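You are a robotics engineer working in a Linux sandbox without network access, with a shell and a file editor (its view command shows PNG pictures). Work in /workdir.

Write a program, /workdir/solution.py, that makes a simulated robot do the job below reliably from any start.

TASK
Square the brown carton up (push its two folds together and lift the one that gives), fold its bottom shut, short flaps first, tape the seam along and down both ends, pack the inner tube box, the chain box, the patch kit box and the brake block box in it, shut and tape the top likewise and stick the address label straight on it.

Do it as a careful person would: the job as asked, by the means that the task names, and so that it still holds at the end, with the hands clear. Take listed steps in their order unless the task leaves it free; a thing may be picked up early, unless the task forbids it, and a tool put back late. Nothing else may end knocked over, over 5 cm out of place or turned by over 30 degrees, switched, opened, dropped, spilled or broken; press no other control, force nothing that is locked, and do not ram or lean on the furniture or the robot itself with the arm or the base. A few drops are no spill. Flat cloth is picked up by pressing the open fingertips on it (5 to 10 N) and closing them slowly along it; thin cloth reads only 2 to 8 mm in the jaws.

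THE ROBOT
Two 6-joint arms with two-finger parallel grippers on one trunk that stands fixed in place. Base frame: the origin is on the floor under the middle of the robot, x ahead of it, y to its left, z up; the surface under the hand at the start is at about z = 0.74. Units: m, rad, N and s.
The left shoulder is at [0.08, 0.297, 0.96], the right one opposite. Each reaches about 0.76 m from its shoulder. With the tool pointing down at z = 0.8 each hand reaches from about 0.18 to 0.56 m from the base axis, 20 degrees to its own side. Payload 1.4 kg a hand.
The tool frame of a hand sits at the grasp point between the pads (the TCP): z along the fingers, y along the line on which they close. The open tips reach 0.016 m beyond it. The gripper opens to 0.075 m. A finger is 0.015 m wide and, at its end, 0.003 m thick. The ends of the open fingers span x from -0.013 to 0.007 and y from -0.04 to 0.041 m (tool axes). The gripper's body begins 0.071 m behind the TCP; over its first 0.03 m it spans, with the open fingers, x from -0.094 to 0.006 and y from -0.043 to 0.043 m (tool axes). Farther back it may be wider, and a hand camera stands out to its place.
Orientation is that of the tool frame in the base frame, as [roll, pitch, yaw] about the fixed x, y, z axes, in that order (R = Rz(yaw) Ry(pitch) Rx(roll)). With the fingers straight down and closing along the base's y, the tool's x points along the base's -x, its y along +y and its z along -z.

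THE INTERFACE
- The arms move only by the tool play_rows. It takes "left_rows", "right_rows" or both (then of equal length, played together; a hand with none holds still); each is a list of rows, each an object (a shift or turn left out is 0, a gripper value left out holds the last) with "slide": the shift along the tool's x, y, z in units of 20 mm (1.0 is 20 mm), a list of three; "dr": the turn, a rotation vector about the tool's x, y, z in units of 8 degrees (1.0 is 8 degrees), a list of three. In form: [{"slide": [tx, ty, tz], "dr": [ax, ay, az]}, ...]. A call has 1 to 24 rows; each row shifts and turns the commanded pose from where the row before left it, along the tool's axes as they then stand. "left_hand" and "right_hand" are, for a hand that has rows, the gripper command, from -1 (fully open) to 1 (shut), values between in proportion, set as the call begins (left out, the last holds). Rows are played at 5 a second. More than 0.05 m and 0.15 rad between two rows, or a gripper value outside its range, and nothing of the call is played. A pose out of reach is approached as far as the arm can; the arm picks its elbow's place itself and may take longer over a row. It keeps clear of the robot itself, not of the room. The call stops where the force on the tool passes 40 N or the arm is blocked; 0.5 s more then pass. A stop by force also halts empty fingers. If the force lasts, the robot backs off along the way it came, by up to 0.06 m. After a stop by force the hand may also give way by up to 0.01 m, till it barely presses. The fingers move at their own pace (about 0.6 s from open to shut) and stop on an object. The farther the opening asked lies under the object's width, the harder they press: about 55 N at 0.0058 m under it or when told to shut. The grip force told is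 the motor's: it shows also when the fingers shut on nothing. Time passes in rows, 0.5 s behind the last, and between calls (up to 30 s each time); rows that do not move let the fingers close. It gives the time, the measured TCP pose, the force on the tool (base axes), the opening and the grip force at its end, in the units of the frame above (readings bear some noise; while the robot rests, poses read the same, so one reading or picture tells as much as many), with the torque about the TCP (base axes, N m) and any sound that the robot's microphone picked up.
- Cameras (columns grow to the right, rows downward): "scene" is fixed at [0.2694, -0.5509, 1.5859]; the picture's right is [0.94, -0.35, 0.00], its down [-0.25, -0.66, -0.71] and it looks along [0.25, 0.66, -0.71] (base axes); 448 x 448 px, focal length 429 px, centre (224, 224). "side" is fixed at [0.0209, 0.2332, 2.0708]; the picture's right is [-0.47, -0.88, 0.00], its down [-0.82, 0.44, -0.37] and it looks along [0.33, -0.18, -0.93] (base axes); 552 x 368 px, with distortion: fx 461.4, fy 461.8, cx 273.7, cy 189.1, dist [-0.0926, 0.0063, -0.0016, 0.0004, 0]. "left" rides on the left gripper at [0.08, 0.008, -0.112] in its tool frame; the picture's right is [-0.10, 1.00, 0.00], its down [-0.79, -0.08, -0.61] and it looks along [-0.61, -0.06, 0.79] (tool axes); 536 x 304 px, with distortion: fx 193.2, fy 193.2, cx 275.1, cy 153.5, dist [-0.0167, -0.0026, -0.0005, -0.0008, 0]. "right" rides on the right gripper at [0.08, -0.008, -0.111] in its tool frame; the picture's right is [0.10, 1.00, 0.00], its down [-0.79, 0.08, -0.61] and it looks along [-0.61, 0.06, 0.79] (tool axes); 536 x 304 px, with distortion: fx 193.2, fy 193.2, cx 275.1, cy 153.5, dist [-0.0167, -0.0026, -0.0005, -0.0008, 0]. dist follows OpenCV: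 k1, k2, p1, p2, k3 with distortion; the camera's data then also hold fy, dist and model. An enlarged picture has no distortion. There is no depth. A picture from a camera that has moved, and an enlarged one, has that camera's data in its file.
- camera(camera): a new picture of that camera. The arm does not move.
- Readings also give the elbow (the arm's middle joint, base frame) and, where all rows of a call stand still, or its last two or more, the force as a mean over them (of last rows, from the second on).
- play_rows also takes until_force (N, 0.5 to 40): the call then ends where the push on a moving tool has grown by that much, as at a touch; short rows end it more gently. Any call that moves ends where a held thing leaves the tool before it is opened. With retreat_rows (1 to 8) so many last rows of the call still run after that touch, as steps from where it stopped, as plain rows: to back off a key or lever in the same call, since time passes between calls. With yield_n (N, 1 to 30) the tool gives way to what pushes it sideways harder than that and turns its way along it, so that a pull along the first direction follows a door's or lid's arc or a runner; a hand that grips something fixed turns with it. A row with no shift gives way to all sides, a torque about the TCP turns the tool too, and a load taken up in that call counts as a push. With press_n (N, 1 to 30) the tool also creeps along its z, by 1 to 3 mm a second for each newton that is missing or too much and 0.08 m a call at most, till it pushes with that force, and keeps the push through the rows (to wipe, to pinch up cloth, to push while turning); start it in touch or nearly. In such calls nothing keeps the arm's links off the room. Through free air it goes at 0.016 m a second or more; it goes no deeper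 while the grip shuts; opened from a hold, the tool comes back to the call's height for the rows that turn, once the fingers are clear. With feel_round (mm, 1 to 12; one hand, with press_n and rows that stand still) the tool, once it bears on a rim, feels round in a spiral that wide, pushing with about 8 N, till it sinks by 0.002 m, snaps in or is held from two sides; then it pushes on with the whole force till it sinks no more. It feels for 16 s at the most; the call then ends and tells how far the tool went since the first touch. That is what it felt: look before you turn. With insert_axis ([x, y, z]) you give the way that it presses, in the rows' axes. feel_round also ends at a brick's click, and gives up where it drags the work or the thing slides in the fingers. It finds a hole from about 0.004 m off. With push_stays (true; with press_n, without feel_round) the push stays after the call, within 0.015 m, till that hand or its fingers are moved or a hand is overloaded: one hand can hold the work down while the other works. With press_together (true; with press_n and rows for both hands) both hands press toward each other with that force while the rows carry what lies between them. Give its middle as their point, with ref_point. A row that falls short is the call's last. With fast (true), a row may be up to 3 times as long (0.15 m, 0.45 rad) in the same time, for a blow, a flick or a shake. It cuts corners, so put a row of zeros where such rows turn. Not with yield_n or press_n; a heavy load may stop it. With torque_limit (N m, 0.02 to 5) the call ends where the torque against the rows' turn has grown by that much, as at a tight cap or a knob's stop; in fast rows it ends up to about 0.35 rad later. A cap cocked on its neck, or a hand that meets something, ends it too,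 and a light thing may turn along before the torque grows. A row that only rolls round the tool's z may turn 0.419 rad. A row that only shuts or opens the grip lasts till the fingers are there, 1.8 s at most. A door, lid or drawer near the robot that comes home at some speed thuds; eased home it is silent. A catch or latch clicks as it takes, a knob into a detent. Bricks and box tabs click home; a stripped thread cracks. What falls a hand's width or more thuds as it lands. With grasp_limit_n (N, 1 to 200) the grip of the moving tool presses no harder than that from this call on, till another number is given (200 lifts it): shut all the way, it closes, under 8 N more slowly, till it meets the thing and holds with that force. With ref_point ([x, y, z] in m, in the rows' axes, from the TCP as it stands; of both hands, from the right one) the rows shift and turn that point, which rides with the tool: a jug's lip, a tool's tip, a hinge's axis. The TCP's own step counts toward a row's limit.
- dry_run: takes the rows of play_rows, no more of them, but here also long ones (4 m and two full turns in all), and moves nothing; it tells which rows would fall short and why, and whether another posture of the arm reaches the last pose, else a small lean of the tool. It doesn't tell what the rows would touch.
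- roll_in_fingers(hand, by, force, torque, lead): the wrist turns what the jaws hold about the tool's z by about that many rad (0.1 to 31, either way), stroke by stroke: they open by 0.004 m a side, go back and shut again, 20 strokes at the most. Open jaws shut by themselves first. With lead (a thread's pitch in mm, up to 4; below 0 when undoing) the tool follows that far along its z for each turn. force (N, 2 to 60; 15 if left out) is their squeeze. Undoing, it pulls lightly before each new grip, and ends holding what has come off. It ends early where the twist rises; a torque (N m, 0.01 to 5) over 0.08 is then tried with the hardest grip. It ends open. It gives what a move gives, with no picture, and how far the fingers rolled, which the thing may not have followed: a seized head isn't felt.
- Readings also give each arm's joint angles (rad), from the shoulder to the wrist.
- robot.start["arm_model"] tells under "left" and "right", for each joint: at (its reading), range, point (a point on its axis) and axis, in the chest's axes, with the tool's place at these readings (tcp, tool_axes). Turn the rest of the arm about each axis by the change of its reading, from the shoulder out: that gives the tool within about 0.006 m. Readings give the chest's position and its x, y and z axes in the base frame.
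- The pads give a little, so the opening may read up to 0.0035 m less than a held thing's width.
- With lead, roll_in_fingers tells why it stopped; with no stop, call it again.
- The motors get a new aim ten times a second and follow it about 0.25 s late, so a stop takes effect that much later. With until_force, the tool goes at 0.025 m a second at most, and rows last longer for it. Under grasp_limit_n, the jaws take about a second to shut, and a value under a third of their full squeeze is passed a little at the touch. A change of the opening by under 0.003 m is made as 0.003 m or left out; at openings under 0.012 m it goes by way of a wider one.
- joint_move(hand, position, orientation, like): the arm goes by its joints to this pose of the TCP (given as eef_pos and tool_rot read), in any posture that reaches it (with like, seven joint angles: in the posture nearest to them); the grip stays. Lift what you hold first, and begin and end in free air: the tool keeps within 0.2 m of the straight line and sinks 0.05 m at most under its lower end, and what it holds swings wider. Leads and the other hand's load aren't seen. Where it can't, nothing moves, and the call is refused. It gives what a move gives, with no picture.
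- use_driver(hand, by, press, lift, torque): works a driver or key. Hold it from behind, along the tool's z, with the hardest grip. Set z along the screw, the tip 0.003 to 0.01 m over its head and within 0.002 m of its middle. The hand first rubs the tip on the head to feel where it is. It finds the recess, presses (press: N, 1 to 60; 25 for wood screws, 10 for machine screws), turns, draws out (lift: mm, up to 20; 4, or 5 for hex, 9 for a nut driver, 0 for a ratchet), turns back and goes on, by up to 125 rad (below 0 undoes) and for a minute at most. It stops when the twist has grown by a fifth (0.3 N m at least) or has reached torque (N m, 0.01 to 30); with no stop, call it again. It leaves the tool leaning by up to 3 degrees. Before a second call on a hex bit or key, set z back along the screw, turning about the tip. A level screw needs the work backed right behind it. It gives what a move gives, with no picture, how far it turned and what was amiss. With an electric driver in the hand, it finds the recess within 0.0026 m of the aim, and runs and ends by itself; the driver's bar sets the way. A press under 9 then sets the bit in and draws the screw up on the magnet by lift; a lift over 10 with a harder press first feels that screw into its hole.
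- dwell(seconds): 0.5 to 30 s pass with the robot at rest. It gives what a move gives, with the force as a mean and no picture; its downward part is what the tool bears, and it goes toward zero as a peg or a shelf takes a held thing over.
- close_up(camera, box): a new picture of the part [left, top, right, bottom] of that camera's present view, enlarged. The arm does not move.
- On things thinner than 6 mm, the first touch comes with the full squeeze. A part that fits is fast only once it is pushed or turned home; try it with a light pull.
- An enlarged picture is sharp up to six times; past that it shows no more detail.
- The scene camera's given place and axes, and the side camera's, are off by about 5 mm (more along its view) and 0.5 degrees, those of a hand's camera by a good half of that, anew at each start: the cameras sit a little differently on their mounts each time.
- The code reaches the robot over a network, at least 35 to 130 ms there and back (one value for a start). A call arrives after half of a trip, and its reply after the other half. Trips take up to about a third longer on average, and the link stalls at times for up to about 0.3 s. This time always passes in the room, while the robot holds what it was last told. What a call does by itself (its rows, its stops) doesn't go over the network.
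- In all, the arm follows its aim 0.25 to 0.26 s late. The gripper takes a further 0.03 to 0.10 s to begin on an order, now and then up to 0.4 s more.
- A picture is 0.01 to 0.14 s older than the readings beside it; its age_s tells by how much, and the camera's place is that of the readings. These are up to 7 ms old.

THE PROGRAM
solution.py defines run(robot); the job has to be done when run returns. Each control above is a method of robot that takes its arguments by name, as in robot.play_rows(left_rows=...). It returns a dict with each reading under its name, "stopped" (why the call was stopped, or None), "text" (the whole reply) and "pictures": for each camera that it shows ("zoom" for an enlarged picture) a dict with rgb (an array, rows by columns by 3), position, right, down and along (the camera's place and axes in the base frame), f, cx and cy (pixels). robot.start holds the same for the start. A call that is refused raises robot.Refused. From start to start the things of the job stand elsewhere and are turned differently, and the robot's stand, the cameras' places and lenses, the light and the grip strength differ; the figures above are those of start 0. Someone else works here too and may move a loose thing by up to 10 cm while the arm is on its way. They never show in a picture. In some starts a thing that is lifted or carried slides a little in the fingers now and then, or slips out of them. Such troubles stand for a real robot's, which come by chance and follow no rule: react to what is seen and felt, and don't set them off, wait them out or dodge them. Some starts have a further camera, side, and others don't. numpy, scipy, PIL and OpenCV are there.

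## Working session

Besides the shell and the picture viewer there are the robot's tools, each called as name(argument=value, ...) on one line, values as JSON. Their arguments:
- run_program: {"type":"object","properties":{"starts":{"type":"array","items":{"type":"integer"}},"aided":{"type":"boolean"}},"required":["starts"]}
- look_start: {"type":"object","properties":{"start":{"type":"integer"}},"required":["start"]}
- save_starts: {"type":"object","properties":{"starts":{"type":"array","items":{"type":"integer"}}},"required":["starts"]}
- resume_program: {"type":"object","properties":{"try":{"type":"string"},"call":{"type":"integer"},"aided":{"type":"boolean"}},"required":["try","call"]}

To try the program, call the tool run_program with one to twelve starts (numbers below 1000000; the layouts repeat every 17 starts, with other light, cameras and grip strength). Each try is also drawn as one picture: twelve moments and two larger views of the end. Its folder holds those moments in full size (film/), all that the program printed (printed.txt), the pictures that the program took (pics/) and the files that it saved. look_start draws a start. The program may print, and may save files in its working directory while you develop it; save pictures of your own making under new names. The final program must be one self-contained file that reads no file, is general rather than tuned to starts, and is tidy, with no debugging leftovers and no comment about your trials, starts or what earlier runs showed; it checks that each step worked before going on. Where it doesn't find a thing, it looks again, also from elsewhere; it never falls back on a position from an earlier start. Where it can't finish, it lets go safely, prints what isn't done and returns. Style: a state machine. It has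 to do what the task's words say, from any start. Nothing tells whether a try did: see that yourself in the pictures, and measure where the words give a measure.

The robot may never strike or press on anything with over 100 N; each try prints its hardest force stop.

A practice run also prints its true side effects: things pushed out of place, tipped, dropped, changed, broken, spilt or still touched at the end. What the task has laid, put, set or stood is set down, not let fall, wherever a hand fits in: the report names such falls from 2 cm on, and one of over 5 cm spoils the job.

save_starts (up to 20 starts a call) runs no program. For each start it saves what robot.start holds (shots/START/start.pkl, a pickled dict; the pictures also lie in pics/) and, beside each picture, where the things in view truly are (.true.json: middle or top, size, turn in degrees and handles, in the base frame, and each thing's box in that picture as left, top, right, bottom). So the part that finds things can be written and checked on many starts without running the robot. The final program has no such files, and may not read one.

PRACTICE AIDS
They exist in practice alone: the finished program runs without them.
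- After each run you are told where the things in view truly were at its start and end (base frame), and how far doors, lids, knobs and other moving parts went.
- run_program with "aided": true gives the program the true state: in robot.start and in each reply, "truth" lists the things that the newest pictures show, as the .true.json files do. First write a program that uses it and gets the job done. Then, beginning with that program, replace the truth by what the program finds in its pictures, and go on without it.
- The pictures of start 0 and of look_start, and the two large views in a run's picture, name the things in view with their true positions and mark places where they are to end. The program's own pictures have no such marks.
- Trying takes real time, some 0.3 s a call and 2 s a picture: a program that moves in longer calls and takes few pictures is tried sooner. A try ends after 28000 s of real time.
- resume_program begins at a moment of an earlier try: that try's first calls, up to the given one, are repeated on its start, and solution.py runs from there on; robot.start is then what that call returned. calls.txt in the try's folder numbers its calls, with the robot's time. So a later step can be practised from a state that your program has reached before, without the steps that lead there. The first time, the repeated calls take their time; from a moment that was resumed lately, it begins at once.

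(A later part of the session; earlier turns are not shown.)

```bash
cd /workdir; ls; wc -l src/*.py; ls runs | tail -8; cat src/60_steps.py
```

```text
__pycache__
exp
pics
runs
shots
solution.py
src
src_094
src_104
src_107
src_110
src_111
src_115
start0
tools
view
    84 src/00_head.py
   169 src/10_arm.py
   232 src/20_things.py
   181 src/30_plan.py
   532 src/35_holds.py
   181 src/40_motion.py
   221 src/50_vision.py
   345 src/55_eyes.py
   763 src/60_steps.py
  2708 total
113_start111
114_start111
115_start125
116_start116
116_start117
116_start118
116_start127
116_start130
# ---------------------------------------------------------------- the job

Held = namedtuple('Held', 'name hold home')
FOLD_RISES = (0, 0.0015, -0.001, 0.0025, -0.002)    # heights at which the right fold is tried, from its middle
CREEP = 0.02    # how far the flat carton goes to the left as it is opened
SQUARE = 68     # the corner angle from which the carton can be stood up
TRACKS = (0, 0.007, -0.007)     # how far beside the seam the roller is aimed, in turn, until the tape takes
TRIES = 12      # how often a state may come round without the job getting on


def grip_for(name):
    """How hard a thing is gripped, in N."""
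    return 15 if name in SLOTS else 200


class Job:
    """The state machine. Each state is a method that does one step, checks it, and gives the next state."""

    def __init__(self, robot):
        self.hands = Hands(robot)
        self.left, self.right = self.hands.arms
        self.world = World()
        self.eyes = Eyes(self.hands, self.world)
        self.held = {}              # by arm
        self.gun_home = None        # where the gun lay before it was taken
        self.gun_ready = None       # where it was laid for taping
        self.intended = []          # the pose that the carton is being carried to
        self.rises = cycle(FOLD_RISES)
        self.seam = None            # the aim with which the left hand holds the long flaps down
        self.track = 0              # how far beside the seam the roller is aimed
        self.passes = Counter()     # how often each end has been gone over with the gun
        self.first = None           # the long flap that is to be folded first
        self.taped = set()
        self.unpacked = list(SLOTS)
        self.label_spot = None      # where on the lid the label was laid
        self.labelled = False
        self.doubts = []            # what has been left although it was not seen to be right

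    def run(self):
        state, visits = self.survey, Counter()
        while state:
            key = state, len(self.taped), len(self.unpacked)
            visits[key] += 1
            state = self.attempt(state if visits[key] <= TRIES else self.finish)

    def attempt(self, state):
        try:
            return state()
        except Trouble as trouble:
            print(f'{state.__name__}: {trouble}')
            return self.retrieve_gun if self.seam and isinstance(trouble, Slip) else self.take_stock

    def survey(self):
        self.eyes.survey()
        return self.lay_gun_ready

    def take_stock(self):
        """After trouble: let go, look at everything anew, and tell from that which step is due."""
        world, eyes = self.world, self.eyes
        if not eyes.surveyed:
            return self.survey
        self.seam = None
        self.let_go(self.hands.arms, keep='label')
        pictures = eyes.look_round(world.carton.centre, world.everything() + sprung_back(world.carton).blocks(), 2)
        eyes.seek('carton', [world.carton, *self.intended, sprung_back(world.carton)], pictures)
        self.intended = []
        for name in [name for name in ('gun', *SLOTS) if name in world.things]:
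            if world.carton.holds(eyes.seek(name, [world.things[name]], pictures, TUMBLED).centre) and name in SLOTS:
                self.note_packed(name)
        if TOP not in self.taped and not self.gun_is_ready():
            return self.lay_gun_ready
        return self.step_due()

    def step_due(self):
        carton, end = self.world.carton, self.end_in_work()
        if not carton.upper_end():
            return self.stand_up if carton.corner > SQUARE else self.square_up if carton.corner > 12 else self.open_up
        if carton.upper_end() != end:
            return self.lay_on_side
        if self.held:
            within_reach = laying_plan(self.world, self.hands.arms, carton, self.held[self.left].hold)[1] < TIGHT
            return self.lay_label if within_reach else self.draw_carton
        if end not in self.taped and carton.is_shut():
            return self.check_tape
        if carton.is_loose() and abs(carton.corner - 90) > 10 or not self.workable(carton):
            return self.true_up if carton.is_loose() else self.stand_up
        if end == TOP and self.unpacked:
            return self.pack
        if end not in self.taped:
            return self.fold_again if min(carton.flaps[side, end] for side in SHORT_SIDES) > 78 else self.fold_short_flaps
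        return self.return_gun if self.gun_home else self.press_label if self.label_spot else self.take_label

    def finish(self):
        try:
            self.let_go(self.hands.arms)
        except Trouble as trouble:
            print(f'letting go: {trouble}')
        undone = [f'shutting and taping the {name}' for end, name in ((BOTTOM, 'bottom'), (TOP, 'top')) if end not in self.taped]
        undone += [f'packing the {name}' for name in self.unpacked]
        undone += ['putting the tape gun back'] * bool(self.gun_home) + ['sticking the label on'] * (not self.labelled)
        print('Not done: ' + ', '.join(undone + self.doubts) if undone + self.doubts else 'Done.')

    # ---- what the states share

    def end_in_work(self):
        return TOP if BOTTOM in self.taped else BOTTOM

    def workable(self, carton, limit=TIGHT):
        boxes = self.unpacked if carton.upper_end() == TOP else []
        return can_work(self.world, self.hands.arms, carton, boxes, TOP in self.taped, limit)

    def approach(self, name, plan, opening):
        """Bring hands to the first of their planned aims; give the rest, fitted to a last look at the thing."""
        thing = self.world.things[name]
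        for _ in range(4):
            paths = plan(thing)
            for arm, path in paths.items():
                self.hands.travel(arm, path[0], self.world.everything(), opening)
            self.hands.settle(*paths)
            before, thing = thing, self.eyes.find(name)
            if apart(before, thing) < 0.012:
                return [[carried(aim, before, thing) for aim in path] for path in paths.values()]
        raise Trouble(f'the {name} does not stay where it was seen')

    def stand_back(self, *arms):
        """Take hands up and out of the way; one that the other bars goes after it."""
        for arm in arms[:-1]:
            with suppress(Trouble):
                self.hands.travel(arm, arm.raised(), self.world.everything())
        for arm in arms[::-1]:
            self.hands.travel(arm, arm.raised(), self.world.everything())

    def note_held(self, arm, name, hold, home):
        self.held[arm] = Held(name, hold, home)
        arm.load(hold, *load_of(name, home))

    def note_gripped(self, arm, name, at):
        thing = self.world.things.pop(name)
        self.note_held(arm, name, carried(arm.measured(at), thing, ORIGIN), thing)

    def note_laid(self, arm, pose):
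        self.world.things[self.held.pop(arm).name] = pose
        arm.unload()

    def check_hold(self, arm):
        """The hold that a hand now has on its thing, which may have slid in the fingers."""
        name, hold, home = self.held[arm]
        arm.unload()
        self.note_held(arm, name, self.eyes.find_held(arm, name, hold, home), home)
        return self.held[arm].hold

    def release(self, arm, way, goal, play):
        """Take the held thing along a way and down onto its goal, open the jaws by some play, and come back."""
        hands = self.hands
        for aim in way:
            hands.move({arm: aim}, step=0.015)
            hands.settle(arm)
        depth = hands.feel_ahead(arm, -UP, 1.2 * FEEL_FROM, FEEL_FROM / 5)
        self.note_laid(arm, goal)
        hands.move({arm: shifted(way[-1], -depth * UP, -1.5 * UP)}, step=0.005)
        hands.grip(arm, min(OPEN, hands.width(arm) + play))
        hands.move({arm: way[::-1]}, step=0.015)

    def put_down(self, arm, goal, height=0.07):
        """Lay the held thing on the table, coming down from this height."""
        hands, world, (name, hold, _) = self.hands, self.world, self.held[arm]
        hands.travel(arm, shifted(placed(hold, goal), height * UP), world.everything())
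        aim = placed(self.check_hold(arm), goal)
        way = [shifted(aim, above * UP) for above in (height, FEEL_FROM)]
        self.release(arm, best_of([(way, way_cost(arm, way, world.all_but()))], f'put the {name} down'), goal, 0.024)
        hands.move({arm: shifted(aim, 0.08 * UP)})
        return self.eyes.find(name)

    def draw_back(self, arm):
        """Lift a hand out of the open carton, or ease one that is close to something back along its fingers."""
        here, carton = arm.measured(TIP), self.world.things.get('carton')
        if carton and self.unpacked and carton.holds(here.point):
            way_out = [aim for aim in way_in(arm, here, carton.floor())[::-1] if aim.point[2] >= here.point[2]]
            self.hands.move({arm: way_out}, step=0.012)
        elif carton and clearance(*arm.spheres(arm.true_joints(arm.read)), self.world.everything()) < 0.015:
            away = 0.015 * unit(here.point - carton.centre) + 0.01 * UP - 0.035 * here.axes[:, 2] * (arm not in self.held)
            self.hands.move({arm: [here, shifted(here, away)]}, step=0.01)

    def let_go(self, arms, keep=None):
        """Draw hands off whatever they touch, lay down what they hold, and raise them."""
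        hands, world = self.hands, self.world
        for arm, (name, hold, home) in list(self.held.items()):
            if name != 'label' and hands.grip(arm, 0, grip_for(name)) < 0.012:
                fallen = pose_held(arm, hold, home)
                self.note_laid(arm, home._replace(centre=vec(*fallen.centre[:2], home.centre[2]),
                                                  axes=turn(UP, bearing(fallen.axes[:, 0]))))
        for arm in arms:
            if arm not in self.held and hands.bites(arm):
                hands.grip(arm, min(OPEN, hands.width(arm) + 0.018))
        for arm in arms:
            with suppress(Trouble):
                self.draw_back(arm)
        self.stand_back(*[arm for arm in arms if arm not in self.held])
        for arm, (name, hold, home) in list(self.held.items()):
            if name != 'label':
                self.put_down(arm, free_place(world, arm, name, hold, home))
            elif name != keep:
                hands.travel(arm, label_aim(home, hold, *LABEL_DOWN[0]), world.everything())
                self.release(arm, [label_aim(home, hold, *place) for place in LABEL_DOWN[:-1]], home, 0.008)
            self.stand_back(arm)
        hands.caution = 0.0

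    # ---- the gun

    def take_gun(self, holds, costs):
        """Grip the gun by the best of some holds, given what each costs in the work that follows."""
        def plan(gun):
            aim = placed(best_of(zip(holds, costs + gun_costs(self.world, self.right, gun, holds)), 'take the gun'), gun)
            return {self.right: [shifted(aim, 0.07 * UP), aim]}

        way, = self.approach('gun', plan, GUN_JAWS)
        self.hands.move({self.right: way}, step=0.015)
        self.hands.settle(self.right)
        if not 0.017 < self.hands.grip(self.right, 0) < 0.027:
            raise Trouble('the jaws missed the handle of the gun')
        self.gun_home = self.gun_home or self.world.things['gun']
        self.note_gripped(self.right, 'gun', ZERO)

    def move_gun(self, goal):
        """Lift the gun a little and lay it down nearby; tell how far from its goal it comes to lie."""
        self.take_gun(GUN_HOLDS, np.arange(len(GUN_HOLDS)) / 4 + gun_costs(self.world, self.right, goal, GUN_HOLDS))
        self.hands.move({self.right: shifted(self.right.aim, 0.03 * UP)}, step=0.012)
        return apart(self.put_down(self.right, goal, 0.03), goal)

    def gun_is_ready(self):
        return self.gun_ready and apart(self.world.things['gun'], self.gun_ready) < 0.03

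    def lay_gun_ready(self):
        if self.move_gun(gun_aside(self.world, self.right, self.world.things['gun'])) > 0.04:
            raise Trouble('the gun does not lie where it was laid')
        self.gun_ready = self.world.things['gun']
        return self.tape if self.seam else self.step_due()

    def retrieve_gun(self):
        """Get the gun ready to be gripped anew, while the left hand goes on holding the seam."""
        self.hands.move({self.left: self.seam}, step=0.008)
        self.let_go([self.right])
        gun = self.world.things['gun']
        self.eyes.seek('gun', [gun], self.eyes.look_round(gun.centre, self.world.everything(), 2), TUMBLED)
        return self.tape if self.gun_is_ready() else self.lay_gun_ready

    def return_gun(self):
        if self.move_gun(self.gun_home) > 0.03:
            raise Trouble('the gun is not back in its place')
        self.gun_home = None
        return self.take_label

    # ---- squaring up

    def slide_flat(self):
        """Press the carton flat and slide it, if need be, to where both hands get at its folds; tell if it fell short."""
        world, arms, carton = self.world, self.hands.arms, self.world.carton
        options = []
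        for ahead, left, part in zip(*grid(np.arange(-0.12, 0.13, 0.03), np.arange(-0.18, 0.1, 0.03), (0, 0.5, 1))):
            pose = carton.changed(carton.centre + vec(ahead, left, 0),
                                  turn(UP, part * (90 - bearing(carton.along()))) @ carton.axes)
            way = apart(pose, carton)
            options.append((pose, 400 * (pose.centre[0] - WORK_SPOT[0]) ** 2 + 10 * way + 2 * (way > 0.003)))

        def rate(pose):
            cost = fold_spot(world, arms, opened(pose, 2), CREEP)[1]
            return pose, cost + (cost < UNFIT and squaring_plan(world, arms, opened(slid_along(pose, CREEP), 28))[1] / 2)

        goal = best_of([search(options, rate, 3, None)], 'reach the folds')
        if apart(goal, carton) <= 0.003:
            return False

        def plan(lying):
            flat, rise = opened(lying, 2), WIDTH * np.sin(lying.corner * DEG)
            return {arm: best_of([drag_plan(arm, flat.centre + 0.13 * arm.side * flat.along() + 0.005 * UP, flat, opened(goal, 2),
                                            world.clutter(), 5, rise * (0.75 - arm.side / 4))], 'slide the carton') for arm in arms}

        self.hands.move(dict(zip(arms, self.approach('carton', plan, 0))), step=0.012)
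        return apart(self.eyes.find('carton', goal), goal) > 0.005

    def squeeze_folds(self):
        """Feel for the two folds, push them together and lift the right one; tell whether the carton opened."""
        hands, world, left, right = self.hands, self.world, self.left, self.right
< truncated lines 320-508 >
...ove({right: way[-1]}, step=0.008)
        self.eyes.find('carton', world.carton.bent([first], FIRST_BEND).bent(SHORT_SIDES, 88))
        way = self.pinch(left, second, second_bend_plan)
        hands.move({left: way[:-1]}, step=0.008)
        hands.grip(left, 0.025)
        hands.move({left: way[-1]})
        self.eyes.find('carton', world.carton.bent([second], 30))
        return self.hold_seam

    def fold_again(self):
        """Go on from long flaps that have been let go of."""
        carton = self.world.carton
        if carton.is_shut(47):
            return self.hold_seam
        self.first = min(LONG_SIDES, key=lambda first: long_flaps_cost(self.world, *self.hands.arms, carton, first))
        return self.fold_long_flaps

    def hold_seam(self):
        """Press both long flaps down with the left jaws, which take the first one over from the right."""
        hands, world, left, right = self.hands, self.world, self.left, self.right
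        carton = world.carton
        taping = swept(with_gun(right, TAPING_HOLDS[3]), [roller_aim(TAPING_HOLDS[3], carton.lid(), *TAPE_OVER[-1])])
        way, openings = best_of([seam_plan(world, left, carton, hands.spheres_of_other(left), taping)], 'hold the seam')
        hands.travel(left, way[0], world.everything(), openings[0])
        hands.settle(left)
        for i, (aim, opening) in enumerate(zip(way[1:], openings[1:])):
            if i == 4 and hands.bites(right):
                hands.grip(right, 0.022)
                edge = LENGTH / 2 + (right.aim.point - carton.centre) @ carton.along()
                hands.move({right: shifted(right.aim, -(edge + 0.055) * carton.along())}, step=0.01)
            hands.move({left: aim}, step=0.008, grip={left: opening})
        shortfall = (left.measured(left.aim.at).point - left.aim.point)[2]
        if shortfall > 0.01 or not self.eyes.find('carton', carton.bent(range(4), 90)).is_shut():
            raise Trouble('the long flaps did not go down')
        self.seam = left.aim
        return self.tape

    def rolling(self, *places):
        """The aims that put the gun's roller at places on the carton."""
        lid = self.world.carton.lid()
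        lid = lid._replace(centre=lid.centre + self.track * lid.axes[:, 1])
        return [roller_aim(self.held[self.right].hold, lid, *place) for place in places]

    def roll(self, places, shift=ZERO):
        """Take the roller through places, shifted in the lid's frame; give where in that frame it has come to."""
        lid, right = self.world.carton.lid(), self.right
        self.hands.move({right: [shifted(aim, lid.axes @ shift, aim.force) for aim in self.rolling(*places)]}, step=0.007)
        return (right.measured(right.aim.at).point - lid.centre) @ lid.axes

    def taping_slope(self):
        return best_of([taping_plan(self.world, *self.hands.arms, self.world.carton.lid(), [self.held[self.right].hold])],
                       'tape the seam')[1]

    def start_tape(self, track):
        """Roll up the right end wall and along half of the seam; tell by the sound whether the tape took."""
        hands, self.track = self.hands, track
        hands.move({self.right: self.rolling(TAPE_BEFORE)}, step=0.012)
        hands.settle(self.right)
        hands.listen()
        wall = self.roll(TAPE_UP)[0]
        if abs(wall + WALL_RUN) > 0.015:
            raise Trouble('the roller did not meet the end wall')
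        if 'rip' not in hands.listen():
            return False
        if not any(self.roll([place])[0] > wall + 0.016 for place in TAPE_CLIMB) or self.roll(TAPE_OVER)[0] < -0.04:
            raise Trouble('the roller did not get over the edge')
        sounds = hands.listen()
        if 'rip' in sounds and 'snap' not in sounds:
            return True
        self.roll(TAPE_BACK)
        return False

    def tape(self):
        """Take the gun and start the tape, while the left hand holds the seam."""
        hands, world, left, right = self.hands, self.world, self.left, self.right
        costs = vec(*[taping_plan(world, left, right, world.carton.lid(), [hold])[1] for hold in TAPING_HOLDS])
        self.take_gun(TAPING_HOLDS, costs + 0.1 * np.minimum(maximum_filter1d(costs, 3), TIGHT))    # the hold may come out askew
        gripped = self.held[right]
        hands.move({right: shifted(right.aim, 0.08 * UP)}, step=0.015)
        self.approach('carton', lambda carton: {right: self.rolling(TAPE_BEFORE)}, None)
        if norm(rotation_vector(gripped.hold.axes.T @ self.check_hold(right).axes)) > 6 * DEG:
            raise Slip('the gun has turned in the fingers')
        self.note_held(right, *gripped)     # while nothing has slid, this is truer than what the picture tells
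        self.taping_slope()
        if not any(map(self.start_tape, np.roll(TRACKS, -self.passes[world.carton.upper_end()]))):
            raise Trouble('the tape does not take')
        return self.tape_far_end

    def tape_far_end(self):
        """Roll on along the seam and down the left end wall, where the left hand braces the carton, and tear the tape off."""
        hands, world, left, right = self.hands, self.world, self.left, self.right
        carton, slope, self.seam = world.carton, self.taping_slope(), None
        hands.move({left: [shifted(left.aim, ZERO), shifted(left.aim, 0.03 * UP + 0.05 * carton.along())]}, step=0.012)
        self.stand_back(left)
        if not self.eyes.confirm(carton).is_shut():
            raise Trouble('the carton did not stay shut')
        felt = np.clip(self.roll(tape_along(slope))[2] - ROLLER_RADIUS, -0.01, 0.008) * UP
        (over, brace), = self.approach('carton', lambda carton: {left: best_of([brace_plan(
            world, left, carton.lid(), swept(right, self.rolling(*tape_braced(slope))))], 'brace the carton')}, 0)
        hands.move({left: [shifted(brace, ZERO), brace]}, step=0.006)
        hands.listen()
        self.roll(tape_to_edge(slope)[1:], felt)
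        if 'rip' not in hands.listen():
            self.roll(tape_to_edge(slope), felt - 0.005 * UP)
        self.roll(tape_round(slope)[:1], felt)
        if all(self.roll(tape_round(slope, beyond)[1:], felt)[2] > felt[2] - 0.005 for beyond in (0.008, 0.016, 0.026)):
            raise Trouble('the roller did not get over the edge')
        if self.roll(tape_down(slope), felt)[2] > felt[2] - 0.03:
            raise Trouble('the roller did not get down the end wall')
        self.passes[carton.upper_end()] += 1
        hands.move({left: [shifted(brace, ZERO), over]}, step=0.01)
        self.stand_back(left)
        hands.move({right: self.rolling(*TAPE_OFF)}, step=0.015)
        self.put_down(right, self.held[right].home)
        return self.check_tape

    def check_tape(self):
        """See that the tape runs along the seam and down both end walls; else go over it again."""
        world, eyes = self.world, self.eyes
        self.stand_back(*self.hands.arms)
        carton = eyes.find('carton')
        shows = eyes.tape_shows()
        if shows[TAPE_FACES[:, 2] > 0].mean() < 0.15:
            world.things['carton'] = sprung_back(carton)
            eyes.find('carton')
            return self.step_due()
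        if not shows.all():
            if self.passes[carton.upper_end()] < len(TRACKS):
                return self.hold_seam if self.workable(carton) else self.stand_up
            self.doubts.append('taping a seam without a gap')
        self.taped.add(carton.upper_end())
        world.things['carton'] = carton.bent(range(4), 90).changed(corner=90)
        return self.return_gun if TOP in self.taped else self.lay_on_side

    # ---- packing

    def note_packed(self, name):
        del self.world.things[name]
        self.unpacked.remove(name)

    def take_box(self, name):
        """Grip a box and lift it; give the arm, and the place on the table that the box goes to, if any."""
        hands, world, half = self.hands, self.world, self.world.things[name].half
        arm = place = None

        def plan(box):
            nonlocal arm, place
            arm, hold, place = best_of([pack_plan(world, hands.arms, name)], f'pack the {name}')
            self.stand_back(hands.other(arm))
            return {arm: [shifted(placed(hold, box), 0.05 * UP), placed(hold, box)]}

        way, = self.approach(name, plan, jaws_for(world.things[name]))
        hands.move({arm: way}, step=0.012)
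        hands.settle(arm)
        if abs(hands.grip(arm, 0, grip_for(name)) - 2 * half[1]) > 0.006:
            raise Trouble(f'the jaws missed the {name}')
        self.note_gripped(arm, name, TIP)
        hands.move({arm: shifted(arm.aim, 0.05 * UP)}, step=0.015)
        return arm, place

    def fetch_box(self):
        """Draw the next box out from where the jaws cannot get at it."""
        name, goal = self.unpacked[0], None

        def plan(box):
            nonlocal goal
            way, goal = best_of([fetch_plan(self.world, self.left, name)], f'fetch the {name}')
            return {self.left: way}

        self.stand_back(self.right)
        way, = self.approach(name, plan, 0)
        self.hands.move({self.left: way}, step=0.008)
        if apart(self.world.things[name], self.eyes.find(name, goal)) < 0.015:
            raise Trouble(f'the {name} did not come along')
        self.eyes.confirm(self.world.carton)
        return self.pack

    def pack(self):
        """Lay the next box in the carton, or else where the hand that packs it can get at it."""
        world, name = self.world, self.unpacked[0]
        if pack_plan(world, self.hands.arms, name)[1] >= TIGHT:
            return self.fetch_box if self.workable(world.carton) else self.stand_up
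        arm, place = self.take_box(name)
        if place:
            self.put_down(arm, place)
            return self.pack

        def slot():
            way_round = turn(UP, 180 * (self.held[arm].hold.axes[0, 0] * arm.side < 0))
            return moved(SLOTS[name]._replace(axes=way_round), ORIGIN, world.carton.floor())

        def plan(carton):
            hold = self.held[arm].hold
            way = way_in(arm, placed(hold, slot()), carton.floor())
            return {arm: best_of([(way, slot_costs(world, arm, carton, name, stack([hold]), 0.004)[0])], f'pack the {name}')}

        self.approach('carton', plan, None)
        self.check_hold(arm)
        self.release(arm, plan(world.carton)[arm][:-1], slot(), 0.011)
        if not self.eyes.find('carton').holds(self.eyes.find(name).centre):
            raise Trouble(f'the {name} is not in the carton')
        self.note_packed(name)
        self.stand_back(arm)
        return self.pack if self.unpacked else self.fold_short_flaps

    # ---- the label

    def take_label(self):
        """Pinch the end of the label that stands out of the feeder, and draw the label off."""
        hands, world, left, hold = self.hands, self.world, self.left, None

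        def plan(label):
            nonlocal hold
            hold, way = best_of([peeling_plan(world, hands.arms, world.carton)], 'take the label')
            return {left: way}

        def pinched(aim):
            hands.move({left: aim}, grip={left: 0.014}, rest=2)
            with suppress(Trouble):     # the first touch on so thin a thing may trip the force stop
                hands.grip(left, 0)
            return hands.grip(left, 0) < 0.001

        self.stand_back(self.right)
        if not self.workable(self.eyes.find('carton')):
            return self.stand_up
        way, = self.approach('label', plan, 0.025)
        hands.move({left: way[:2]}, step=0.008)
        hands.settle(left)
        if not any(pinched(shifted(way[1], -back * world.things['label'].axes[:, 0])) for back in (0, 0.004, 0.008)):
            raise Trouble('the jaws caught the lip of the feeder')
        self.note_held(left, 'label', hold, world.things.pop('label'))
        hands.move({left: way[2]}, step=0.006)
        home = self.held[left].home
        if self.eyes.sight('label', [home], self.eyes.glance(home.centre, 0.12), ZERO).trusted():
            self.note_laid(left, home)
            raise Trouble('the label stayed in the feeder')
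        return self.lay_label

    def draw_carton(self):
        """With the label in the left hand, draw the carton by its lid to where the label can be laid."""
        hands, world, hold = self.hands, self.world, self.held[self.left].hold
        poses = [world.carton.at(vec(x, y), world.carton.course()) for x, y in
                 zip(*grid(np.arange(0.28, 0.52, 0.03), np.arange(-0.24, 0.1, 0.04)))]
        goal = best_of([(pose, laying_plan(world, hands.arms, pose, hold)[1] + UNFIT * (not world.has_room_for(pose)))
                        for pose in poses], 'lay the label')
        way, = self.approach('carton', lambda carton: {self.right: best_of(
            [drag_plan(self.right, carton.lid().centre, carton, goal, world.clutter(), 10)], 'draw the carton')}, 0)
        hands.move({self.right: way}, step=0.008)
        self.eyes.find('carton', goal)
        self.stand_back(self.right)
        return self.lay_label

    def lay_label(self):
        """Lay the label on the lid, hanging end first, and let go of it while the other hand holds that end down."""
        hands, world, left, right = self.hands, self.world, self.left, self.right
        way, = self.approach('carton', lambda carton: {left: best_of(
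            [laying_plan(world, hands.arms, carton, self.held[left].hold)], 'lay the label')}, None)
        hands.move({left: way[:1]})
        hands.settle(left)
        hands.move({left: way[1:5]}, step=0.005)
        left.unload()
        dab = best_of([dab_plan(world, right, label_place(world.carton), 0.035, hands.spheres_of_other(right))], 'press the label')
        hands.travel(right, dab[0], world.everything(), 0)
        hands.settle(right)
        hands.move({right: dab[1:3]}, step=0.006)
        hands.move({left: way[5]}, grip={left: 0.008}, rest=2)
        del self.held[left]
        self.label_spot = moved(label_place(world.carton), world.carton.lid(), ORIGIN)
        hands.move({left: way[6]}, step=0.006)
        hands.move({left: way[7]})
        hands.move({right: dab[3:]}, step=0.01)
        return self.press_label

    def press_label(self):
        """Press the label on from end to end, and see that it lies straight."""
        hands, world, right = self.hands, self.world, self.right

        def label():
            return moved(self.label_spot, ORIGIN, world.carton.lid())

        self.stand_back(self.left)
        for along in (0.038, 0, -0.038):
            way, = self.approach('carton', lambda carton: {right: best_of([dab_plan(world, right, label(), along)], 'press the label')}, 0)
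            hands.move({right: way}, step=0.008)
        seen = self.eyes.find('label', label())
        del world.things['label']
        self.labelled = abs(wrap(bearing(seen.axes[:, 0]) - world.carton.course(), 180)) < 8
        return self.finish


def run(robot):
    Job(robot).run()
```

```bash
cd /workdir; sed -n 235,490p src/60_steps.py
```

```text
            raise Trouble('the gun does not lie where it was laid')
        self.gun_ready = self.world.things['gun']
        return self.tape if self.seam else self.step_due()

    def retrieve_gun(self):
        """Get the gun ready to be gripped anew, while the left hand goes on holding the seam."""
        self.hands.move({self.left: self.seam}, step=0.008)
        self.let_go([self.right])
        gun = self.world.things['gun']
        self.eyes.seek('gun', [gun], self.eyes.look_round(gun.centre, self.world.everything(), 2), TUMBLED)
        return self.tape if self.gun_is_ready() else self.lay_gun_ready

    def return_gun(self):
        if self.move_gun(self.gun_home) > 0.03:
            raise Trouble('the gun is not back in its place')
        self.gun_home = None
        return self.take_label

    # ---- squaring up

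    def slide_flat(self):
        """Press the carton flat and slide it, if need be, to where both hands get at its folds; tell if it fell short."""
        world, arms, carton = self.world, self.hands.arms, self.world.carton
        options = []
        for ahead, left, part in zip(*grid(np.arange(-0.12, 0.13, 0.03), np.arange(-0.18, 0.1, 0.03), (0, 0.5, 1))):
            pose = carton.changed(carton.centre + vec(ahead, left, 0),
                                  turn(UP, part * (90 - bearing(carton.along()))) @ carton.axes)
            way = apart(pose, carton)
            options.append((pose, 400 * (pose.centre[0] - WORK_SPOT[0]) ** 2 + 10 * way + 2 * (way > 0.003)))

        def rate(pose):
            cost = fold_spot(world, arms, opened(pose, 2), CREEP)[1]
            return pose, cost + (cost < UNFIT and squaring_plan(world, arms, opened(slid_along(pose, CREEP), 28))[1] / 2)

        goal = best_of([search(options, rate, 3, None)], 'reach the folds')
        if apart(goal, carton) <= 0.003:
            return False

        def plan(lying):
            flat, rise = opened(lying, 2), WIDTH * np.sin(lying.corner * DEG)
            return {arm: best_of([drag_plan(arm, flat.centre + 0.13 * arm.side * flat.along() + 0.005 * UP, flat, opened(goal, 2),
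                                            world.clutter(), 5, rise * (0.75 - arm.side / 4))], 'slide the carton') for arm in arms}

        self.hands.move(dict(zip(arms, self.approach('carton', plan, 0))), step=0.012)
        return apart(self.eyes.find('carton', goal), goal) > 0.005

    def squeeze_folds(self):
        """Feel for the two folds, push them together and lift the right one; tell whether the carton opened."""
        hands, world, left, right = self.hands, self.world, self.left, self.right
        spot, backs, heights = None, dict.fromkeys(hands.arms, 0.012), dict.fromkeys(hands.arms, 0)

        def plan(flat):
            nonlocal spot
            spot = best_of([fold_spot(world, hands.arms, flat)], 'reach the folds')
            return {arm: [fold_aim(arm, flat, spot, 2, 0, backs[arm], 0.03)] for arm in hands.arms}

        def on_fold(arm, corner, squeeze, back=0.0, above=0.0):
            aim = fold_aim(arm, carton, spot, corner, squeeze, backs[arm] + back, heights[arm] + above)
            return aim._replace(force=aim.force - 3 * UP * (arm is left and not above))

        def on_folds(*moments):
            return {arm: [on_fold(arm, *moment) for moment in moments] for arm in hands.arms}

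        self.approach('carton', plan, 0)
        carton = world.carton
        heights = hands.feel_table({arm: on_fold(arm, 0, 0) for arm in hands.arms})
        heights[right] += next(self.rises)
        hands.move({left: on_fold(left, 2, 0), right: on_fold(right, 2, 0, -0.008, 0.001)}, step=0.005)
        hands.settle(right, within=0.001)
        backs[right] -= 0.008 + hands.feel_ahead(right, carton.along(), 0.04, 0.002)
        if backs[right] < -0.032:
            raise Trouble('the fingertips did not meet the folds')
        hands.move({right: on_fold(right, 2, 0, 0.002)})
        hands.settle(right, within=0.0007, tries=4)
        hands.move(on_folds((2, 0, -0.001), (2, 3), (2, 19)), step=0.006)
        hands.move(on_folds((14, 19)), step=0.004)
        pushed = slid_along(carton, backs[left])
        if self.eyes.find('carton', opened(pushed, 14), tilted(opened(pushed, 2), 5), opened(pushed, 2)).corner < 7:
            hands.move(on_folds((2, 19), (2, 0, 0.01, 0.012), (2, 0, 0.012, 0.03)), step=0.008)
            self.eyes.find('carton', opened(pushed, 2))
            return False
        hands.move(on_folds(*[(angle, max(3, 190 / angle)) for angle in np.linspace(14, 90, 9)]), step=0.008)
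        hands.move(on_folds(*[(angle, 1) for angle in range(80, 20, -10)], (27, 0, 0.03, 0.004)), step=0.012)
        return self.eyes.find('carton', opened(pushed, 27)).corner > 12

    def open_up(self):
        """Open the flat carton at its folds, which have to be met to a millimetre or two."""
        for _ in range(3):
            if not self.slide_flat():
                break
        if not any(self.squeeze_folds() for _ in range(2)):
            raise Trouble('neither fold gives')
        return self.square_up

    def square_up(self):
        """Take the opened carton well past square, for it springs back by some fifty degrees."""
        hands, world, left, right, square = self.hands, self.world, self.left, self.right, None

        def plan(carton):
            nonlocal square
            ways, square = best_of([squaring_plan(world, hands.arms, carton)], 'reach the folds')
            return ways

        if squaring_plan(world, hands.arms, world.carton)[1] >= 4 * TIGHT:
            self.slide_flat()
            return self.step_due()
        stopping, pushing = self.approach('carton', plan, 0)
        hands.grip(right, ASTRIDE)
        self.intended = [square]
        hands.move({left: stopping[:10], right: pushing[:10]}, step=0.008)
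        hands.move({left: stopping[10:]}, step=0.015)
        hands.move({right: pushing[10:13]}, step=0.008)
        hands.move({right: pushing[13:]}, step=0.006)
        if self.eyes.find('carton', square, opened(square, 50)).corner < SQUARE:
            raise Trouble('the carton does not stay square')
        return self.stand_up

    # ---- turning the carton

    def carry(self, goal, tip=0):
        """Squeeze the carton between the fingertips, tip it about its long axis, and set it down at a goal."""
        hands, world = self.hands, self.world

        def plan(carton):
            return {arm: best_of([squeeze_plan(world, arm, tipping(carton, goal, tip))], 'turn the carton')
                    for arm in hands.arms}

        paths = dict(zip(hands.arms, self.approach('carton', plan, 0)))
        if world.carton.corner < SQUARE:
            raise Trouble('the carton has not stayed square')
        self.intended = [tipping(world.carton, goal, tip)[-1].resting()]
        hands.move({arm: path[:3] for arm, path in paths.items()}, step=0.005)
        hands.move({arm: path[3:-3] for arm, path in paths.items()}, step=0.01)
        hands.move({arm: path[-3:] for arm, path in paths.items()}, step=0.006)
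        return self.eyes.find('carton', *self.intended, world.carton.toward(goal, 1))

    def places(self, carton):
        """Poses on the table that have room for this carton, each with a cost for lying far from the best."""
        course = 86 + carton.course() - carton.squared().course()
        poses = [carton.at(vec(x, y), course + more) for x, y, more in
                 zip(*grid(np.arange(0.32, 0.5, 0.02), np.arange(-0.14, -0.03, 0.02), (-4, 0, 4)))]
        return [(pose, 40 * norm(pose.centre[:2] - WORK_SPOT) + 0.15 * abs(pose.course() - course))
                for pose in poses if self.world.has_room_for(pose, 0.02)]

    def work_place(self, carton, cost_of_getting):
        """The best of the places to which this carton can be got and where the next work can be done on it."""
        def rate(pose):
            cost = cost_of_getting(pose)
            return pose, cost * (cost > TIGHT) if cost < UNFIT and self.workable(pose) else UNFIT

        return best_of([search(self.places(carton), rate, 0)], 'work on the carton')

    def lay_on_side(self):
        """Tip the standing carton onto a wall, where it can then be stood on its other end."""
        world, arms, carton = self.world, self.hands.arms, self.world.carton

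        def rate(option):
            pose, tip = option
            return option, (carrying_cost(world, arms, carton, pose, tip)
                            + carrying_cost(world, arms, pose, pose.tipped(tip), tip))

        options = [((pose, tip), cost) for tip in (90, -90) for pose, cost in self.places(carton.tipped(tip))]
        if self.carry(*best_of([search(options, rate, 6)], 'turn the carton')).upper_end():
            raise Trouble('the carton did not lie down')
        return self.stand_up

    def stand_up(self):
        """Stand the carton with the right end up, at a place where the next work can be done on it."""
        world, carton, tip = self.world, self.world.carton, tip_for(self.world.carton, self.end_in_work())
        goal = self.work_place(carton.tipped(tip), lambda pose: carrying_cost(world, self.hands.arms, carton, pose, tip))
        if self.carry(goal, tip).upper_end() != self.end_in_work():
            raise Trouble('the carton does not stand as it should')
        return self.step_due()

    def true_up(self):
        """Take the standing tube by its short flaps, and draw it square and to a place where it can be shut."""
        hands, world = self.hands, self.world
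        goal = self.work_place(world.carton.squared(), lambda pose: truing_plan(world, hands.arms, world.carton, pose)[1])
        paths = dict(zip(hands.arms, self.approach('carton', lambda carton: best_of(
            [truing_plan(world, hands.arms, carton, goal)], 'square the carton'), 0.034)))
        hands.move({arm: path[:2] for arm, path in paths.items()}, step=0.012)
        if min(hands.grip(arm, 0) for arm in paths) < 0.0012:
            raise Trouble('the jaws missed a flap')
        self.intended = [goal]
        hands.move({arm: path[2:-1] for arm, path in paths.items()}, step=0.008)
        hands.move({}, grip=dict.fromkeys(paths, 0.025), rest=3)
        hands.move({arm: path[-1] for arm, path in paths.items()})
        self.eyes.find('carton', goal)
        return self.step_due()

    # ---- shutting an end

    def fold_short_flaps(self):
        """Fold both short flaps in at once, then let the left jaws hold both down."""
        hands, world, left, right = self.hands, self.world, self.left, self.right
        side, end = world.carton.left_side(), world.carton.upper_end()

        def plan(carton):
            if not self.workable(carton, UNFIT):
                raise Trouble('the carton cannot be shut where it stands')
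            self.first = min(LONG_SIDES, key=lambda first: shutting_cost(world, left, right, carton, first))
            spanning = swept(left, span_plan(world, left, carton.squared(), self.first)[0][-1:], OPEN)
            return {left: best_of([short_flap_plan(world, left, carton, side)], 'fold a flap'),
                    right: best_of([short_flap_plan(world, right, carton, 2 - side, spanning)], 'fold a flap')}

        left_way, right_way = self.approach('carton', plan, 0)
        hands.move({left: left_way, right: right_way}, step=0.008)
        hands.move({left: left_way[-3:3:-1]})
        carton = self.eyes.confirm(world.carton.squared().bent([side], 60).bent([2 - side], 102), 0.035)
        span = best_of([span_plan(world, left, carton, self.first)], 'hold the short flaps')
        hands.travel(left, span[0], world.everything(), OPEN)
        hands.settle(left)
        hands.move({left: span}, step=0.008)
        hands.move({right: shifted(right.aim, 0.03 * UP - 0.07 * right.aim.axes[:, 2])})
        carton = self.eyes.confirm(carton.bent(SHORT_SIDES, 95))
        if min(carton.flaps[k, end] for k in SHORT_SIDES) < 80:
            raise Trouble('a short flap sprang up')
        return self.fold_long_flaps

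    def pinch(self, arm, side, plan):
        """Take a long flap between the jaws; give the aims that bend it and draw off it."""
        others = self.hands.spheres_of_other(arm)
        way, = self.approach('carton', lambda carton: {arm: best_of(
            [plan(self.world, arm, carton, side, others)], 'bend a flap')}, 0.034)
        self.hands.move({arm: way[:2]}, step=0.012)
        if self.hands.grip(arm, 0) < 0.0012:
            raise Trouble('the jaws missed a flap')
        return way[2:]

    def fold_long_flaps(self):
        """Bend the long flaps in; the right jaws bend the first over the held short ones, and keep hold of it."""
        hands, world, left, right = self.hands, self.world, self.left, self.right
        first, second, end = self.first, 4 - self.first, world.carton.upper_end()
        way = self.pinch(right, first, first_bend_plan)
        hands.move({right: way[:-2]}, step=0.008)
        if left.aim.force.any():
            hands.move({left: shifted(left.aim, 0.1 * UP + 0.01 * world.carton.wall(second).axes[:, 0])})
        hands.move({right: way[-1]}, step=0.008)
        self.eyes.find('carton', world.carton.bent([first], FIRST_BEND).bent(SHORT_SIDES, 88))
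        way = self.pinch(left, second, second_bend_plan)
        hands.move({left: way[:-1]}, step=0.008)
        hands.grip(left, 0.025)
        hands.move({left: way[-1]})
        self.eyes.find('carton', world.carton.bent([second], 30))
        return self.hold_seam

    def fold_again(self):
        """Go on from long flaps that have been let go of."""
        carton = self.world.carton
        if carton.is_shut(47):
            return self.hold_seam
        self.first = min(LONG_SIDES, key=lambda first: long_flaps_cost(self.world, *self.hands.arms, carton, first))
        return self.fold_long_flaps

    def hold_seam(self):
        """Press both long flaps down with the left jaws, which take the first one over from the right."""
```

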